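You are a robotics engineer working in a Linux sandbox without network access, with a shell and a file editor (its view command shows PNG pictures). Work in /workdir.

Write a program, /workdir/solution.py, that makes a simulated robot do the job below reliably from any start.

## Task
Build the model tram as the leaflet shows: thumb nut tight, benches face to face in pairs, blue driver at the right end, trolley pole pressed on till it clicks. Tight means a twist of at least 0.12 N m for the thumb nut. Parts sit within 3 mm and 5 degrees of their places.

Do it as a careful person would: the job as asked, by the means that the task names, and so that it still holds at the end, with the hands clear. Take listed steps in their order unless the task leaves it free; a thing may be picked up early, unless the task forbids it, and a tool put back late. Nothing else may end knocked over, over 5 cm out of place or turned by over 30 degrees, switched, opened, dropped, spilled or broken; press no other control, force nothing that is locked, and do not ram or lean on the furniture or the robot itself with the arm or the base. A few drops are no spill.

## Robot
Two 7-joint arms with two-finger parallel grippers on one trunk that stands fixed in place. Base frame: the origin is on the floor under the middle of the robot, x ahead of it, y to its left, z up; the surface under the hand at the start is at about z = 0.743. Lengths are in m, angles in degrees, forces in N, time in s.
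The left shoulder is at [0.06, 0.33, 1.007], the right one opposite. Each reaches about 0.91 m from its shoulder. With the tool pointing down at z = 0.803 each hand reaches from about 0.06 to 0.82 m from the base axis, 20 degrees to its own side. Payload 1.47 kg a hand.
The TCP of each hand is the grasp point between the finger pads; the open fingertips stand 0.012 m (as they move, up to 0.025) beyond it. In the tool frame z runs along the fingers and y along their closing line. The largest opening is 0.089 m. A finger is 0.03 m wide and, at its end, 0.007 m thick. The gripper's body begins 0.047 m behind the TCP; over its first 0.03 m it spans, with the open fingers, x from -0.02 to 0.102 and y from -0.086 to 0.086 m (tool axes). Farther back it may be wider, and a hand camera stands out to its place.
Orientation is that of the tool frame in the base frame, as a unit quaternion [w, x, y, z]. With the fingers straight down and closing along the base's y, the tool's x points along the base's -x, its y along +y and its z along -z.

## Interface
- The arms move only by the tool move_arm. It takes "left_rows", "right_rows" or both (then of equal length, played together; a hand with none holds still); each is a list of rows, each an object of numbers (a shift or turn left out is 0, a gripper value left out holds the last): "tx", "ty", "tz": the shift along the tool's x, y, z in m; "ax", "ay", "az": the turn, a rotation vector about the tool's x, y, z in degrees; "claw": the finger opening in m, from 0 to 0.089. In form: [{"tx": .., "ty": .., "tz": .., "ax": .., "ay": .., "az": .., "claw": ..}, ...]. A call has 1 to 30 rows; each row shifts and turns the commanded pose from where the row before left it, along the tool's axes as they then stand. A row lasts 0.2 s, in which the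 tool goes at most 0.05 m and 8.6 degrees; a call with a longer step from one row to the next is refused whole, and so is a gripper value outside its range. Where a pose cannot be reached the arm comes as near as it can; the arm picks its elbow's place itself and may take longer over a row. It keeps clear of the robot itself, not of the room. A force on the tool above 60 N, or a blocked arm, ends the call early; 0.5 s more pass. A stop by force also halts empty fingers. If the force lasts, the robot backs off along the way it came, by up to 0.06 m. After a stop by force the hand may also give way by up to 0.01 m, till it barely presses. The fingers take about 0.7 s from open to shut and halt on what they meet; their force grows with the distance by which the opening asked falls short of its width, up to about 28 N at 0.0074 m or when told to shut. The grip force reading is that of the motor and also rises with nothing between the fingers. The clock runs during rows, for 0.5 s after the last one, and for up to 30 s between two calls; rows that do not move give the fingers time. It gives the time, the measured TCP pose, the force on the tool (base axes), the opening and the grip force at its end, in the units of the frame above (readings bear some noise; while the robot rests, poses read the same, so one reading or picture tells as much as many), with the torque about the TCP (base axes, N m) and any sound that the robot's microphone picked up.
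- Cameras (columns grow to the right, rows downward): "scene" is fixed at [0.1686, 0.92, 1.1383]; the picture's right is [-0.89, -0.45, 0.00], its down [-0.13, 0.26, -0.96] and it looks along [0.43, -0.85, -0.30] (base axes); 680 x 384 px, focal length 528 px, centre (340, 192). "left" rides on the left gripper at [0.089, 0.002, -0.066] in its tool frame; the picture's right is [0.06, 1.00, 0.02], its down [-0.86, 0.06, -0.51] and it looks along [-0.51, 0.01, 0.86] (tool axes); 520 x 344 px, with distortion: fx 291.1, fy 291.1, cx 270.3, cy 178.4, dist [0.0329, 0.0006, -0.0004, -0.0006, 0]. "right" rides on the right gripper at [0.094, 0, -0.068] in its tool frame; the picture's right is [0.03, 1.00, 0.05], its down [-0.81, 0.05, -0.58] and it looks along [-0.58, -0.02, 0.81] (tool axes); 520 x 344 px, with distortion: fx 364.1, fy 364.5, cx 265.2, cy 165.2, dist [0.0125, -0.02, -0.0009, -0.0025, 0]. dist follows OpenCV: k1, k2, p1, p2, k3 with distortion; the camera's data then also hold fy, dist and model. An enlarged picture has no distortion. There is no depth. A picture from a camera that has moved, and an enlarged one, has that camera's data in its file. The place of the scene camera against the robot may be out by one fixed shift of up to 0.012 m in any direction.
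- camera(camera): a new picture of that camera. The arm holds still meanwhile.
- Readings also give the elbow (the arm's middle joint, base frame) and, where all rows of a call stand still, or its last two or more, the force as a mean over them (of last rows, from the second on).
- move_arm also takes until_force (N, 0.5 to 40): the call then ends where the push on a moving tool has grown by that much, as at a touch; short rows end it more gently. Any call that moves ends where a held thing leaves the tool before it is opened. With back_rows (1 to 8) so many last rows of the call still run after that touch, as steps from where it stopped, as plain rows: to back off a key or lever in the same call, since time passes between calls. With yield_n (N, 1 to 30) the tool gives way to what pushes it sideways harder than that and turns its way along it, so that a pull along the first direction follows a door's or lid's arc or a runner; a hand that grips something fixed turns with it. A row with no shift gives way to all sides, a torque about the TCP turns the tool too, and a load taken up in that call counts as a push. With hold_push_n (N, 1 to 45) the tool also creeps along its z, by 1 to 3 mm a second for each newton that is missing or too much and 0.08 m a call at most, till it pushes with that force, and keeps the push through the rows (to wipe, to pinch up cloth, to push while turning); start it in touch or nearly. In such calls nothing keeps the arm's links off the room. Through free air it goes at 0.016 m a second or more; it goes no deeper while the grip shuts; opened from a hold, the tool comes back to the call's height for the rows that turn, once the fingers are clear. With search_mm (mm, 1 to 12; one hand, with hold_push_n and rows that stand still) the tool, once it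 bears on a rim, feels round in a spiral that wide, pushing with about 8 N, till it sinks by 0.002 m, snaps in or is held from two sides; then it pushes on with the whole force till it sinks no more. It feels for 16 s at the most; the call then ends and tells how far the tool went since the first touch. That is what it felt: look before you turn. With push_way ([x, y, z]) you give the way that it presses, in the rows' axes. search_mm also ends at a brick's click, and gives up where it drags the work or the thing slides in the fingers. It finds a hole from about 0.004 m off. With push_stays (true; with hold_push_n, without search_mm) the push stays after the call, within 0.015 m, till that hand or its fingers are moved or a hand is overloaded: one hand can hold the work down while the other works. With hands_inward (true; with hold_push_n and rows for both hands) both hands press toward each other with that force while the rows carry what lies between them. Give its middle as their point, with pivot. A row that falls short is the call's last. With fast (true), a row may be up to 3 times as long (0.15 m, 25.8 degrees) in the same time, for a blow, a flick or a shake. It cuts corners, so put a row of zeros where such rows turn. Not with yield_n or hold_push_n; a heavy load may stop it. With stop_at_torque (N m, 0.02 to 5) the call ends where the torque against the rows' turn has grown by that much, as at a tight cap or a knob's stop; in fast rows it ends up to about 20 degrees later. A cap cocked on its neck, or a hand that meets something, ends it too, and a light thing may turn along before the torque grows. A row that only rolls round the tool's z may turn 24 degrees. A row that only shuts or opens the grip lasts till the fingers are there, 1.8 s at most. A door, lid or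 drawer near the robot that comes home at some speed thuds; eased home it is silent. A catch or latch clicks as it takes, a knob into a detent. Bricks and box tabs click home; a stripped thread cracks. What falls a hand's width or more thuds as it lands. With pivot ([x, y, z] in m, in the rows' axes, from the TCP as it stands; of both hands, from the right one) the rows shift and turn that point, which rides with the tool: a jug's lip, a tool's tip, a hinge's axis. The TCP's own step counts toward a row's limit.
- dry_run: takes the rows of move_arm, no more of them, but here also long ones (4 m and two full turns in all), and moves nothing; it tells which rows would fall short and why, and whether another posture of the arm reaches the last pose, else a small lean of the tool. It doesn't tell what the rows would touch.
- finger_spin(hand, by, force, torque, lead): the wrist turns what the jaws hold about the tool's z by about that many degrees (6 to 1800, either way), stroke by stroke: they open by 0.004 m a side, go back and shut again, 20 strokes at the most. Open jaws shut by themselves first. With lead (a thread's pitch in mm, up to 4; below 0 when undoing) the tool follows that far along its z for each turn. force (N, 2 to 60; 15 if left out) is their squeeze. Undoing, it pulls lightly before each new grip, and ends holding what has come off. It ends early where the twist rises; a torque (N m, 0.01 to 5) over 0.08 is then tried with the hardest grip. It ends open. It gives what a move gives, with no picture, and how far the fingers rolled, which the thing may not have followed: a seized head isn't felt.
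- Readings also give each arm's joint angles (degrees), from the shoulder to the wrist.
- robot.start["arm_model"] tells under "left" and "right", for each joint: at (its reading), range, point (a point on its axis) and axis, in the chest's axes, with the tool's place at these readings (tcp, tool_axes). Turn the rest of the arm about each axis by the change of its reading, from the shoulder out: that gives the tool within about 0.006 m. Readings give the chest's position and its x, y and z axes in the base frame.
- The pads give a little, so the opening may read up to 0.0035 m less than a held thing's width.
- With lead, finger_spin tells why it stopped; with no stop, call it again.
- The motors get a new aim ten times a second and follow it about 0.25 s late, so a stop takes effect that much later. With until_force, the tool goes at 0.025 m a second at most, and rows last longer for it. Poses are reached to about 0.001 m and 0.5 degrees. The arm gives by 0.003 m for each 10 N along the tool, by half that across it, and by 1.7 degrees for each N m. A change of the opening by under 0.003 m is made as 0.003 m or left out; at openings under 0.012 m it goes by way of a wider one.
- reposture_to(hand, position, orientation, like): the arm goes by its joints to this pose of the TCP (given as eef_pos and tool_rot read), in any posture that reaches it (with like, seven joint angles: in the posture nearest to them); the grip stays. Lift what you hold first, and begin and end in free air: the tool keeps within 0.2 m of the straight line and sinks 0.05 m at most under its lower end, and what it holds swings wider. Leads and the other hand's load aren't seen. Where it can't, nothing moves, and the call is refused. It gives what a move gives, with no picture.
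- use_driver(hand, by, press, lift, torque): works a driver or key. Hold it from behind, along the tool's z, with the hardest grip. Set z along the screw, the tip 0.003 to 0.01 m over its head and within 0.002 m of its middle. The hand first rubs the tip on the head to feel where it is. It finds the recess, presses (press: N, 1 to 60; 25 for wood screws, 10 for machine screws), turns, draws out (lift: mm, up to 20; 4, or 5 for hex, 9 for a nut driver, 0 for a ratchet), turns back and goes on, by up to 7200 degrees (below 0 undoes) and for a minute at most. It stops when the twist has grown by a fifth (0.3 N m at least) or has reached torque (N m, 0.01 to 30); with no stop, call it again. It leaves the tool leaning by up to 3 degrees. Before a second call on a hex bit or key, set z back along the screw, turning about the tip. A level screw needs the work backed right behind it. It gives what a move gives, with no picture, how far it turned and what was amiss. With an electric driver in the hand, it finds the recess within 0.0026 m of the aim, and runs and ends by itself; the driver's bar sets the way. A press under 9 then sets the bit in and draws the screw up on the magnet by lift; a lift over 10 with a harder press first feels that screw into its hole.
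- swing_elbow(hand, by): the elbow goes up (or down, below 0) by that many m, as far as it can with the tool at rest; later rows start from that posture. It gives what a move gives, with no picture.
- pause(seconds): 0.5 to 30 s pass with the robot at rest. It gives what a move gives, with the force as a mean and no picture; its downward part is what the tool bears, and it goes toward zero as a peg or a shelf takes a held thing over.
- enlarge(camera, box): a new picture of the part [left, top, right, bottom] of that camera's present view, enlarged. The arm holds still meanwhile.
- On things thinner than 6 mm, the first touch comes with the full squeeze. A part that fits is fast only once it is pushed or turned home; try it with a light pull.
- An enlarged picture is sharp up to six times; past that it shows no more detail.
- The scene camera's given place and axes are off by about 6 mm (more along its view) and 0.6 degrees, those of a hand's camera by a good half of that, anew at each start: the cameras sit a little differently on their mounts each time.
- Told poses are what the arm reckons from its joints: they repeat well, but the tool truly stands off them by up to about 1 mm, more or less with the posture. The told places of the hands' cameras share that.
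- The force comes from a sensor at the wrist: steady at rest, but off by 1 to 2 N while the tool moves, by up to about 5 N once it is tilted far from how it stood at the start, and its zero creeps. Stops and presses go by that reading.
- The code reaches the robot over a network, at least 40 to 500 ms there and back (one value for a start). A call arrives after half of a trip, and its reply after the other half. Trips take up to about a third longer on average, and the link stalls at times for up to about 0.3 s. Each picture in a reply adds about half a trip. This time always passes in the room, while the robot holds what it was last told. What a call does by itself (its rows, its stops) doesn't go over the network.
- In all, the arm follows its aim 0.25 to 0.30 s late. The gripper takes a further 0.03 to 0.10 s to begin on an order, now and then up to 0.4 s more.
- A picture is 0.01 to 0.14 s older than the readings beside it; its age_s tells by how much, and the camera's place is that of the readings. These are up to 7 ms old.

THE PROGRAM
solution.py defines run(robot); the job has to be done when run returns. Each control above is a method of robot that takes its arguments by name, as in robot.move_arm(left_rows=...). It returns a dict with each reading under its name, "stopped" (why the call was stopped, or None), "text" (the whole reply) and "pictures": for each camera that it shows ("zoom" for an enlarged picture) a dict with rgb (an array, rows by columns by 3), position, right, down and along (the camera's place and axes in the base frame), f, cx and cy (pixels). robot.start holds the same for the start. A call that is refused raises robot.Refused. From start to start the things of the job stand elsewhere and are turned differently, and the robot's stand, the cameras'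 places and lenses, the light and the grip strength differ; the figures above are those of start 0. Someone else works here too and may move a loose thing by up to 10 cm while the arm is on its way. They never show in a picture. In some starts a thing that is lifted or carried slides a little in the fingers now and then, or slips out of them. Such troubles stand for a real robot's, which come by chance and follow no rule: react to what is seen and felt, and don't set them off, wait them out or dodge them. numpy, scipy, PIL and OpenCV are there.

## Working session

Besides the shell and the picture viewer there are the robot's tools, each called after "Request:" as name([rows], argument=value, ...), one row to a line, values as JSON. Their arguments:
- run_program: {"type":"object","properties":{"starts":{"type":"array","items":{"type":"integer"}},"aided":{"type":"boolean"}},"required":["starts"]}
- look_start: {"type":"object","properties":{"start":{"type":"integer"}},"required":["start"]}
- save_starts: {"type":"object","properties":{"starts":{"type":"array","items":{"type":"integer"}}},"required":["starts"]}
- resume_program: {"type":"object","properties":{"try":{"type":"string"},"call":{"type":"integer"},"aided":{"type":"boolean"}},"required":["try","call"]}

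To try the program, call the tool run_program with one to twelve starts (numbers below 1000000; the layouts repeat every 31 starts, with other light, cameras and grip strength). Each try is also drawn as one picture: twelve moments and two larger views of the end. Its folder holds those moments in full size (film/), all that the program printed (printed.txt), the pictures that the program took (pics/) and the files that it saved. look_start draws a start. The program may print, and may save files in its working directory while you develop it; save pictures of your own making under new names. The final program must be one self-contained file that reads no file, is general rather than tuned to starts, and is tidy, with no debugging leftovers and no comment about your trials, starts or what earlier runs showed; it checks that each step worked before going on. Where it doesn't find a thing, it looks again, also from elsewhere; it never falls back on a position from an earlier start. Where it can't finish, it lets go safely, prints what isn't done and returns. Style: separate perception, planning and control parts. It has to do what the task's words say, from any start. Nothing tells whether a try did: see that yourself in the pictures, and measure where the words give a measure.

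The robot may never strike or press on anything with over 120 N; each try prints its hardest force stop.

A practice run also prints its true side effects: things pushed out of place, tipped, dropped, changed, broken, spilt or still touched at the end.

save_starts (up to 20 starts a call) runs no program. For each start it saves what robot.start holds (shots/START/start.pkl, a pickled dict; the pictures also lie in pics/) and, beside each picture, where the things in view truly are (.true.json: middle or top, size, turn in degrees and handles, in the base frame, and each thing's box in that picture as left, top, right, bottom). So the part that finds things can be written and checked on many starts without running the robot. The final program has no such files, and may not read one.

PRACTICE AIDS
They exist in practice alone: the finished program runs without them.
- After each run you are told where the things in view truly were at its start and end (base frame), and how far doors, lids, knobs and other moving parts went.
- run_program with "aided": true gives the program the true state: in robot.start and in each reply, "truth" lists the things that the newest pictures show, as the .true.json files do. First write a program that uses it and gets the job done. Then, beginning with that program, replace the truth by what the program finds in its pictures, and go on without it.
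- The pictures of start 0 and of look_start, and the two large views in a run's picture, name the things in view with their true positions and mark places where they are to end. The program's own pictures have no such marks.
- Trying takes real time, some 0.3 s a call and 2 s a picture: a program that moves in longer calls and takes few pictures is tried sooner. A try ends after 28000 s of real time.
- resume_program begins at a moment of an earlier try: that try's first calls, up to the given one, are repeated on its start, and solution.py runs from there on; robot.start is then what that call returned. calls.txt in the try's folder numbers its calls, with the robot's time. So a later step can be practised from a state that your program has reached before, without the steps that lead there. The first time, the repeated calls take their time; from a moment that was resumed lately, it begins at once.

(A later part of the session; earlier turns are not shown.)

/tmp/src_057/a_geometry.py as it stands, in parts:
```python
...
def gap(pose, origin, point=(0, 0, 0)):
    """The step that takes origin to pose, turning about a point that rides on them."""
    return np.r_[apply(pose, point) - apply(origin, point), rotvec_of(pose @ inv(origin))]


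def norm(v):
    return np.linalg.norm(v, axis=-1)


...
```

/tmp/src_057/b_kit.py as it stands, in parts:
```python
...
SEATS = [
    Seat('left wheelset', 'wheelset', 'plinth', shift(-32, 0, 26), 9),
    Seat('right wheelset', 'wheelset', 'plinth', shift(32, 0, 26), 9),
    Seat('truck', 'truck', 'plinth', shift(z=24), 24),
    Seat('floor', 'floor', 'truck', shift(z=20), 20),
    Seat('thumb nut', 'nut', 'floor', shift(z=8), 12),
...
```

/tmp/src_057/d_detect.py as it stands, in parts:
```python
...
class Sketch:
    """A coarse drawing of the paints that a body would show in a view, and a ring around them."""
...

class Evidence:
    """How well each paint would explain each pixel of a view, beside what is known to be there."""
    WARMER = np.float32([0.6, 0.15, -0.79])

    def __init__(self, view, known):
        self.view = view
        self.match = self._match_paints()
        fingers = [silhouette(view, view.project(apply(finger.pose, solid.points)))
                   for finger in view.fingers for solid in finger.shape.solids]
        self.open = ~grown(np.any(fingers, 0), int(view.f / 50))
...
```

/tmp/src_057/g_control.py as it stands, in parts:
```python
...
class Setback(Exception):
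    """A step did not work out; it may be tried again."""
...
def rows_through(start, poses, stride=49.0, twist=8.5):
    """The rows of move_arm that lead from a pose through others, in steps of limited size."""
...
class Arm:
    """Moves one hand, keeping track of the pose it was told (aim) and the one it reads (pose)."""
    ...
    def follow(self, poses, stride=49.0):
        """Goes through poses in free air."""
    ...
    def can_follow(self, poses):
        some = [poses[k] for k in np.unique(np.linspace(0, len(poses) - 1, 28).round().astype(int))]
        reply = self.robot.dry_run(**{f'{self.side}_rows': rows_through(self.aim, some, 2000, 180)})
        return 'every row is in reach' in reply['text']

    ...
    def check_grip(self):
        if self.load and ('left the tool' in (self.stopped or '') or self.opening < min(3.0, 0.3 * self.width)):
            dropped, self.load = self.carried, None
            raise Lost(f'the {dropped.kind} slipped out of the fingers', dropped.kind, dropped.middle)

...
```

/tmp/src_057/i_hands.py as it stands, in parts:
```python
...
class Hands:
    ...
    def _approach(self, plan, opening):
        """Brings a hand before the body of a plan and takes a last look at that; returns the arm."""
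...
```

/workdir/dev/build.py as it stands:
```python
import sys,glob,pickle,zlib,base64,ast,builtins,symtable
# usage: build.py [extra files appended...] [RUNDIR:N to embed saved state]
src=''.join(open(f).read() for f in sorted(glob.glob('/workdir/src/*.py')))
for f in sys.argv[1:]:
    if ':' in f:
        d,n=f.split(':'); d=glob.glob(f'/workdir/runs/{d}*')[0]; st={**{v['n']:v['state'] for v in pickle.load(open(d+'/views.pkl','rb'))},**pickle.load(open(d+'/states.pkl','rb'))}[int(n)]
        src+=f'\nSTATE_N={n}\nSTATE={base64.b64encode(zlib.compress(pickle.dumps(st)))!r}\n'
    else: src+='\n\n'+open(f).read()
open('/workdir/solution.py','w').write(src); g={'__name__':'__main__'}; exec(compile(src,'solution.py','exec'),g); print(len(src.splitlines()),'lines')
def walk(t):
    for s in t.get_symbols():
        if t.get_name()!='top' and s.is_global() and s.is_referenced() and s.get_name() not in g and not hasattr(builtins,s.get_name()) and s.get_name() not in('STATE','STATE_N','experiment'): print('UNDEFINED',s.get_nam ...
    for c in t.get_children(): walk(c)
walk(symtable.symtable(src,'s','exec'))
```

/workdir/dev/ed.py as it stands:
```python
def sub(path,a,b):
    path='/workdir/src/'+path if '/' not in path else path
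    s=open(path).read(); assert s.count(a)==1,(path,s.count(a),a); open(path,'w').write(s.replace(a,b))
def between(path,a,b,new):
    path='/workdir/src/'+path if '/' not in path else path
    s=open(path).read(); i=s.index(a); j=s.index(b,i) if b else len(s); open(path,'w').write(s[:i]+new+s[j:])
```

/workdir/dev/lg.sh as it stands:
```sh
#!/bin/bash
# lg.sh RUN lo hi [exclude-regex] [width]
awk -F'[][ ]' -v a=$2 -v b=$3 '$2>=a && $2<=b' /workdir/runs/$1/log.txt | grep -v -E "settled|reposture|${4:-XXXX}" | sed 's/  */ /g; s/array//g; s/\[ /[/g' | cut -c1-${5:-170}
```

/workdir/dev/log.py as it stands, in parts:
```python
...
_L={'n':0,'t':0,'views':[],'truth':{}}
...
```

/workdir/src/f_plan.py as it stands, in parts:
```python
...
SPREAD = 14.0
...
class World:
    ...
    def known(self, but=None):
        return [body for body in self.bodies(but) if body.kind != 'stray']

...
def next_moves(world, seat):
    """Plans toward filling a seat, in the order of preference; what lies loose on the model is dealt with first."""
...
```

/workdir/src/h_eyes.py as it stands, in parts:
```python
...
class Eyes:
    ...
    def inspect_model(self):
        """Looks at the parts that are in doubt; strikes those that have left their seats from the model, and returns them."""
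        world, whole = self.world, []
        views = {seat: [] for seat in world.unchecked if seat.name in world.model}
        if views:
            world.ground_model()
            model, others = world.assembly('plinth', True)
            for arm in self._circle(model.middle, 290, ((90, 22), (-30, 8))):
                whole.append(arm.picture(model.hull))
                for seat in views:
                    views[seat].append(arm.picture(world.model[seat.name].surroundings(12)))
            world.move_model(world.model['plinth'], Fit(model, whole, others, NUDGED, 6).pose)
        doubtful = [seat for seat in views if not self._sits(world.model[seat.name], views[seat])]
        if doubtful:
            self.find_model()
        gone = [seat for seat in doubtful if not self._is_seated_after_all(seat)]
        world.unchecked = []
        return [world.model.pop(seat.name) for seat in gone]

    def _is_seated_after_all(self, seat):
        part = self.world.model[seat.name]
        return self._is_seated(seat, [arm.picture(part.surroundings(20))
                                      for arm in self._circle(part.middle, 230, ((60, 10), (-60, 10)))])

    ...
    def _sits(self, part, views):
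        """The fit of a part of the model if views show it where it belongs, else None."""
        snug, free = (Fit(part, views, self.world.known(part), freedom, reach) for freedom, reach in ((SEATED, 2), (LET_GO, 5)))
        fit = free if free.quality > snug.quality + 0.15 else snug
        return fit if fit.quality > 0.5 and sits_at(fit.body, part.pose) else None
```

```bash
cd /workdir && dev/lg.sh 057_start142 410 433 'fit|spun' 420 | tail -8; dev/lg.sh 057_start147 700 724 'fit' 420| tail -8; sed -n '425,433p' runs/057_start142/calls.txt | cut -c1-200; sed -n '718,725p' runs/057_start147/calls.txt | cut -c1-200; cat src/g_control.py
```

```text
[410 696s] SKEW 0.22
[425 719s] PLAN bench 1 left bench [450. -164. 754.] cost 0.0 w24 lean 0 up [0. 0. 1.] seat
[431 737s] SETBACK the left arm fell short 1
[707 1327s] mark side 0.08124865
[710 1331s] mark side 1.2984582
[710 1331s] PLAN near side left side [562. 398. 778.] cost 0.0 w4 lean 0 up [0. 0. 1.] seat
[719 1346s] grasp 4.1/4 [0.29 0. 0.22 0. -0.04 0. ] [0.2 -0.1 -0.1]
[723 1356s] SETBACK the left arm fell short 1
425 719.2 s enlarge
426 726.4 s dry_run
427 730.3 s move_arm
428 731.6 s move_arm
429 732.9 s move_arm
430 733.0 s dry_run
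431 736.9 s move_arm
432 737.1 s dry_run
433 741.1 s move_arm
718 1345.1 s move_arm
719 1346.3 s move_arm
720 1347.9 s move_arm
721 1348.2 s dry_run
722 1353.3 s move_arm
723 1356.3 s move_arm
724 1357.0 s dry_run
725 1358.3 s move_arm


# ======================================================================================
# Control: one arm with its gripper and camera
# ======================================================================================

class Setback(Exception):
    """A step did not work out; it may be tried again."""


class Changed(Setback):
    """A plan no longer fits what is seen."""


class Lost(Setback):
    """A part is no longer at the point where it was."""

    def __init__(self, reason, kind, point):
        super().__init__(reason)
        self.kind, self.point = kind, point


class Stuck(Setback):
    """No part of a kind is known that can be got at."""

    def __init__(self, reason, kind):
        super().__init__(reason)
        self.kind = kind


class GiveUp(Exception):
    """The job cannot be finished."""


def camera_pose(picture):
    left, _, right = np.linalg.svd(np.array([picture['right'], picture['down'], picture['along']]).T)
    pose = shift(*1000 * np.asarray(picture['position']))
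    pose[:3, :3] = left @ right
    return pose


def rows_through(start, poses, stride=49.0, twist=8.5):
    """The rows of move_arm that lead from a pose through others, in steps of limited size."""
    rows = []
    for pose in poses:
        way = inv(start) @ pose
        rotation = rotvec_of(way)
        count = max(1, int(np.ceil(norm(way[:3, 3]) / stride - 1e-6)), int(np.ceil(norm(rotation) / twist)))
        for done in range(count):
            step = np.r_[apply(turn(-rotation * done / count), way[:3, 3]) / 1000, rotation] / count
            rows.append(dict(zip(('tx', 'ty', 'tz', 'ax', 'ay', 'az'), step.tolist())))
        start = pose
    return rows


class Arm:
    """Moves one hand, keeping track of the pose it was told (aim) and the one it reads (pose)."""

    def __init__(self, robot, side):
        self.robot, self.side, self.clicked = robot, side, False
        self._read(robot.start)
        self.home, self.aim, self.offset = self.pose, self.pose, np.zeros(6)
        self.lens = robot.start['pictures'].get(side) or robot.camera(camera=side)['pictures'][side]
        self.told_mount = inv(self.pose) @ camera_pose(self.lens)
        self.correction, self.green = np.eye(4), None
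        self.load, self.width = None, 0.0

    def _read(self, reply):
        side = self.side
        self.pose = shift(*1000 * np.asarray(reply[f'{side}_eef_pos']))
        self.pose[:3, :3] = Rotation.from_quat(np.roll(reply[f'{side}_tool_rot'], -1)).as_matrix()
        self.force = np.asarray(reply[f'{side}_ft_force'], float)
        self.torque = np.asarray(reply[f'{side}_ft_torque'], float)
        self.opening = 1000 * reply[f'{side}_opening']
        self.joints = np.asarray(reply[f'{side}_joint angles'], float)
        self.roll = SIDES[side] * self.joints[6]
        self.elbow = 1000 * np.asarray(reply[f'{side}_elbow'])
        self.stopped = reply['stopped']
        self.clicked |= bool(re.search('heard:.*(snap|click)', reply['text']))

    @property
    def mount(self):
        return self.told_mount @ self.correction

    @property
    def hand(self):
        return Body('hand', self.pose, hand_at(round(self.opening)).shape)

    @property
    def carried(self):
        return self.load.at(self.pose @ self.load.pose)

    def play(self, rows, **options):
        """Runs rows, and tells whether all of them ran."""
        for first in range(0, len(rows), 30):
            self._read(self.robot.move_arm(**{f'{self.side}_rows': rows[first:first + 30]}, **options))
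            if self.stopped:
                self.aim, self.offset = self.pose, np.zeros(6)
                return False
        return True

    def follow(self, poses, stride=49.0):
        """Goes through poses in free air."""
        rows = rows_through(self.aim, poses, stride) + [{}]
        self.aim = poses[-1]
        finished = self.play(rows)
        self.check_grip()
        if not finished:
            raise Setback(f'the {self.side} arm was stopped: {self.stopped}')
        miss = gap(self.pose, self.aim)
        if norm(miss[:3]) > 8 or norm(miss[3:]) > 3:
            self.aim = self.pose
            raise Setback(f'the {self.side} arm fell short')

    def can_follow(self, poses):
        some = [poses[k] for k in np.unique(np.linspace(0, len(poses) - 1, 28).round().astype(int))]
        reply = self.robot.dry_run(**{f'{self.side}_rows': rows_through(self.aim, some, 2000, 180)})
        return 'every row is in reach' in reply['text']

    def settle(self, goal, tries=3):
        """Goes to a near goal, and learns from a few tries how far the arm stands off its aim there."""
        offsets = [gap(self.aim, self.pose)]
        for _ in range(tries):
            aim = nudge(goal, np.mean(offsets, 0))
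            self.follow([shift(z=3) @ aim, aim, aim], 10)
            offsets.append(gap(self.aim, self.pose))
        self.offset = np.mean(offsets, 0)

    def feel(self, goal, stride, force=4.0):
        """Goes straight toward a near goal, and tells whether it touched something on the way."""
        aim = nudge(goal, self.offset)
        rows, self.aim = rows_through(self.aim, [aim], stride), aim
        finished = self.play(rows, until_force=force)
        self.check_grip()
        return not finished

    def press_till_click(self, forces):
        """Pushes along the tool with one force after the other till a click is heard, and eases off."""
        for force in forces:
            if not self.clicked:
                self.play([{}] * 15, hold_push_n=force)
        self.play([{}] * 15, hold_push_n=1)
        self.aim, self.offset = self.pose, np.zeros(6)

    def bear_down(self, force, rows, **options):
        """Runs rows while pushing straight down."""
        self.play(rows, hold_push_n=force, push_way=(-self.pose[2, :3]).tolist(), **options)
        self.aim, self.offset = self.pose, np.zeros(6)

    def travel(self, poses, table):
        """Follows a route leg by leg; on long ways the elbow drifts to a side, and is put back up in between."""
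        done = 0
        while done < len(poses):
            is_askew = self._is_askew(table)
            if is_askew and done:
                self._straighten()
            count = 1 if is_askew and not done else int(np.clip((table.wall_gap(self.elbow) - 90) / 13, 3, 15))
            self.follow(poses[done:done + count], 25 if self.load else 49)
            done += count

    def _is_askew(self, table):
        way, elbow = unit(Posture(self.pose, self.side).wrist - shoulder(self.side)), self.elbow - shoulder(self.side)
        hinge = unit(np.cross(Z, way))
        outward = SIDES[self.side] * heading((elbow @ np.cross(way, hinge), elbow @ hinge))
        return abs(self.joints[2]) > 40 or not -25 < outward < (6 if table.wall_gap(self.elbow) < 135 else 25)

    def _straighten(self):
        goal = within_reach(shift(z=70) @ self.aim, self.side)
        posture, like = Posture(goal, self.side), self.joints * (0, 1, 0, 1, 0, 1, 0)
        if abs(self.roll + wrap(posture.roll - self.roll)) > 168:
            return
        like[[0, 4, 6]] = SIDES[self.side] * np.array([-heading(posture.wrist - shoulder(self.side)), posture.twist, posture.roll])
        with contextlib.suppress(self.robot.Refused):
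            self._read(self.robot.reposture_to(
                hand=self.side, position=(goal[:3, 3] / 1000).tolist(), like=like.tolist(),
                orientation=np.roll(Rotation.from_matrix(goal[:3, :3]).as_quat(), 1).tolist()))
            self.aim = self.pose if self.stopped else goal

    def twist(self, angle, rate, **options):
        """Rolls the tool about its own axis, and tells whether it got all the way."""
        self.aim, count = self.aim @ turn(Z * angle), int(abs(angle) / rate) + 1
        return self.play([{'az': angle / count}] * count, **options)

    def set_opening(self, opening):
        self.play([{'claw': float(np.clip(opening, 0, WIDEST)) / 1000}])

    def open_wide(self):
        if self.opening < WIDEST - 4:
            self.set_opening(WIDEST)

    def holds(self):
        """Whether the fingers stand at the width of what they should hold."""
        return max(0.5, self.width - 3.5) < self.opening < self.width + 2

    def check_grip(self):
        if self.load and ('left the tool' in (self.stopped or '') or self.opening < min(3.0, 0.3 * self.width)):
            dropped, self.load = self.carried, None
            raise Lost(f'the {dropped.kind} slipped out of the fingers', dropped.kind, dropped.middle)

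    def picture(self, points=None):
        """A view through the hand's camera: all that it sees, or enlarged around points."""
        lens = self.lens
        size = np.array(lens['rgb'].shape[1::-1])
        low, high = np.zeros(2), size
        if points is not None:
            local = apply(inv(self.pose @ self.mount), points)
            flat = np.clip(local[:, :2] / np.maximum(local[:, 2:], 1), -1.2, 1.2)
            pixels = flat * (1 + lens['dist'][0] * dot(flat, flat)) * lens['f'] + (lens['cx'], lens['cy'])
            low, high = np.clip(pixels.min(0) - 2, 0, size), np.clip(pixels.max(0) + 2, 0, size)
        half = size / 2 * np.clip(((high - low) / size).max(), 0.17, 1)
        middle = np.clip((low + high) / 2, half, size - half)
        box = np.rint(np.r_[middle - half, middle + half]).astype(int).tolist()
        picture = self.robot.enlarge(camera=self.side, box=box)['pictures']['zoom']
        view = View(picture, camera_pose(picture) @ self.correction, fingers_at(self.pose, self.opening), self.green)
        self.green = view.green
        return view


class Rig:
    """Both arms over the table: while one works, the other waits at its own side."""

    def __init__(self, robot, world):
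        self.world, self.arms = world, {side: Arm(robot, side) for side in SIDES}

    @property
    def clicked(self):
        return any(arm.clicked for arm in self.arms.values())

    def listen(self):
        """Forgets the clicks heard so far."""
        for arm in self.arms.values():
            arm.clicked = False

    def use(self, side):
        for arm in self.arms.values():
            if arm.side != side:
                self.park(arm)
        return self.arms[side]

    def nearest(self, point):
        return self.use('left' if point[1] > 0 else 'right')

    def park(self, arm):
        goal = waiting_pose(self.world.table, arm.side)
        if norm(gap(arm.aim, goal)) > 10:
            self.reach(arm, goal)

    def reach_any(self, arm, goals, obstacles=()):
        """Goes over the things on the table to an early one of some poses, skipping more of them after each failure."""
        terrain = Terrain(self.world.table, [*self.world.bodies(), *obstacles])
        for number, goal in zip(range(129), goals):
            poses = number in (0, 1, 2, 4, 8, 16, 32, 64, 128) and terrain.route(arm, goal)
            if poses and arm.can_follow(poses):
                return arm.travel(poses, self.world.table)
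        raise Setback(f'the {arm.side} arm has no way to its goal')

    def reach(self, arm, goal, obstacles=()):
        self.reach_any(arm, [goal], obstacles)
```

```bash
cd /workdir && cat > dev/e3.py <<'E'
def experiment(job):
    old=Arm.play
    def play(a,rows,**k):
        r=old(a,rows,**k); m=gap(a.pose,a.aim); print(_L['n'],len(rows),m,a.joints)
        if norm(m[:3])>8 or norm(m[3:])>3:
            print([l for l in _L['last']['text'].splitlines() if not l.startswith(('left_','right_','chest','truth'))])
            for i in range(2):
                old(a,[{}]*4); print('  wait',gap(a.pose,a.aim),a.joints)
        return r
    Arm.play=play
    plan=next(next_moves(job.world,SEATS[5]))
    job.hands._approach(plan,plan.width+SPREAD)
E
python3 dev/build.py dev/log.py dev/e3.py 057_start142:425
```

```text
3307 lines
```

Request:
resume_program(try="057_start142", call=425, aided=true)

```text
start 142: the program ran to its end; ended at 741 s after 11 calls; force stops 0; side effects: none; picture: runs/058_start142/film.png
truly, at the start (base frame, m): cobbled plinth middle [0.721, -0.012, 0.772], turned -110.0 degrees; wheelset middle [0.456, -0.457, 0.751], turned -142.0 degrees; wheelset middle [0.834, -0.409, 0.751], turned 167.0 degrees; tram truck middle [0.519, 0.103, 0.753], turned 166.0 degrees; tram floor middle [0.577, -0.088, 0.744], turned 90.0 degrees; tram bench middle [0.498, -0.312, 0.754], turned 171.0 degrees; tram bench middle [0.452, -0.166, 0.754], turned 96.0 degrees; tram bench middle [0.718, -0.259, 0.754], turned -161.0 degrees; tram bench middle [0.607, -0.567, 0.754], turned -33.0 degrees; driver figure middle [0.649, -0.229, 0.759], turned 107.0 degrees; passenger figure middle [0.515, -0.393, 0.759], turned 144.0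 degrees; tram side middle [0.6, 0.213, 0.772], turned -93.0 degrees; tram side middle [0.644, 0.21, 0.772], turned 87.0 degrees; tram cab middle [0.727, -0.201, 0.768], turned -95.0 degrees; tram cab middle [0.897, -0.344, 0.768], turned 36.0 degrees; tram roof middle [0.734, 0.288, 0.755], turned -101.0 degrees
truly, at the end (base frame, m): cobbled plinth middle [0.558, -0.101, 0.772], turned -97.0 degrees; tram truck middle [0.558, -0.102, 0.777], turned 84.0 degrees; tram floor middle [0.558, -0.102, 0.788], turned -96.0 degrees; tram bench middle [0.498, -0.312, 0.754], turned 171.0 degrees; tram bench middle [0.452, -0.166, 0.754], turned 96.0 degrees; tram bench middle [0.718, -0.259, 0.754], turned -161.0 degrees; driver figure middle [0.649, -0.229, 0.759], turned 107.0 degrees; passenger figure middle [0.515, -0.393, 0.759], turned 144.0 degrees; tram side middle [0.6, 0.213, 0.772], turned -93.0 degrees; tram side middle [0.644, 0.21, 0.772], turned 87.0 degrees; tram cab middle [0.727, -0.201, 0.768], turned -95.0 degrees; tram cab middle [0.897, -0.344, 0.768], turned 36.0 degrees; tram roof middle [0.734, 0.288, 0.755], turned -101.0 degrees; destination box middle [0.513, 0.25, 0.748], turned -30.0 degrees; destination box middle [0.619, 0.082, 0.748], turned -73.0 degrees; thumb nut middle [0.558, -0.101, 0.798], turned -149.0 degrees
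429 16 [ 2.06 -1.07  0.15 -0.11  0.    0.34] [-27.9 -19.2 -10.9 135.5  -4.   63.4 -36.7]
430 3 [ 2.16 -1.17  0.25 -0.11  0.    0.34] [-27.9 -19.2 -10.9 135.5  -4.1  63.4 -36.7]
431 1 [-0.63 -1.67 -2.55  0.34  0.34  0.34] [-17.9 -19.3  -6.  136.2  -2.8  63.3 -22. ]
433 16 [-0.69 -0.35 -7.74  0.3   0.49  0.33] [ 18.   18.2  25.5 116.9 -10.2  47.7 -14.5]
434 7 [-1.24  0.2  -9.06  0.54  0.6   0.12] [ 32.8  44.3  25.6  83.7 -20.8  57.5 -20.2]
['time_s: 737.6', "left joints allow a turn about the tool's z of: [170.0, -230.0]"]
  wait [-1.04  0.3  -8.86  0.54  0.6   0.12] [ 32.8  44.3  25.6  83.7 -20.7  57.5 -20.2]
  wait [-1.04  0.3  -8.86  0.54  0.6   0.12] [ 32.8  44.3  25.6  83.7 -20.7  57.5 -20.2]
Traceback (most recent call last):
  File "solution.py", line 3279, in run
    if 'experiment' in globals(): experiment(job)
                                  ~~~~~~~~~~^^^^^
  File "solution.py", line 3304, in experiment
    job.hands._approach(plan,plan.width+SPREAD)
    ~~~~~~~~~~~~~~~~~~~^^^^^^^^^^^^^^^^^^^^^^^^
  File "solution.py", line 2769, in _approach
    self.rig.reach(arm, expected @ BACKED_OFF)
    ~~~~~~~~~~~~~~^^^^^^^^^^^^^^^^^^^^^^^^^^^^
  File "solution.py", line 2390, in reach
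    self.reach_any(arm, [goal], obstacles)
    ~~~~~~~~~~~~~~^^^^^^^^^^^^^^^^^^^^^^^^
  File "solution.py", line 2386, in reach_any
    return arm.travel(poses, self.world.table)
           ~~~~~~~~~~^^^^^^^^^^^^^^^^^^^^^^^^^
  File "solution.py", line 2290, in travel
    self.follow(poses[done:done + count], 25 if self.load else 49)
    ~~~~~~~~~~~^^^^^^^^^^^^^^^^^^^^^^^^^^^^^^^^^^^^^^^^^^^^^^^^^^^
  File "solution.py", line 2245, in follow
    raise Setback(f'the {self.side} arm fell short')
<run_path>.Setback: the left arm fell short
```

```bash
cd /workdir/dev && cat > /tmp/e.py <<'E'
from ed import *
between('g_control.py','    def follow(self','    def can_follow(','''    def follow(self, poses, stride=49.0):
        """Goes through poses in free air; if it ends off the last one with nothing in its way, it makes up for that."""
        for way, leeway in ((poses, 6), (poses[-1:], 8)):
            rows, self.aim = rows_through(self.aim, way, stride) + [{}], poses[-1]
            finished = self.play(rows)
            self.check_grip()
            if not finished:
                raise Setback(f'the {self.side} arm was stopped: {self.stopped}')
            miss, is_touching = gap(self.pose, self.aim), norm(self.force) > 10
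            if norm(miss[:3]) < (8 if is_touching else leeway) and norm(miss[3:]) < 3:
                return
            self.aim = self.pose
            if is_touching:
                break
        raise Setback(f'the {self.side} arm fell short')

''')
sub('d_detect.py','''class Evidence:
''','''def is_hidden(view, body, others):
    return Sketch(view, body, others).inside.sum() < 0.25 * Sketch(view, body).inside.sum()


class Evidence:
''')
sub('h_eyes.py','''        doubtful = [seat for seat in views if not self._sits(world.model[seat.name], views[seat])]
''','''        doubtful = [seat for seat in views if self._is_amiss(world.model[seat.name], views[seat])]
''')
sub('h_eyes.py','''    def _is_seated_after_all(self''','''    def _is_amiss(self, part, views):
        return not all(is_hidden(view, part, self.world.known(part)) for view in views) and not self._sits(part, views)

    def _is_seated_after_all(self''')
E
python3 - < /tmp/e.py; cd ..; python3 dev/build.py dev/log.py
```

```text
3300 lines
```

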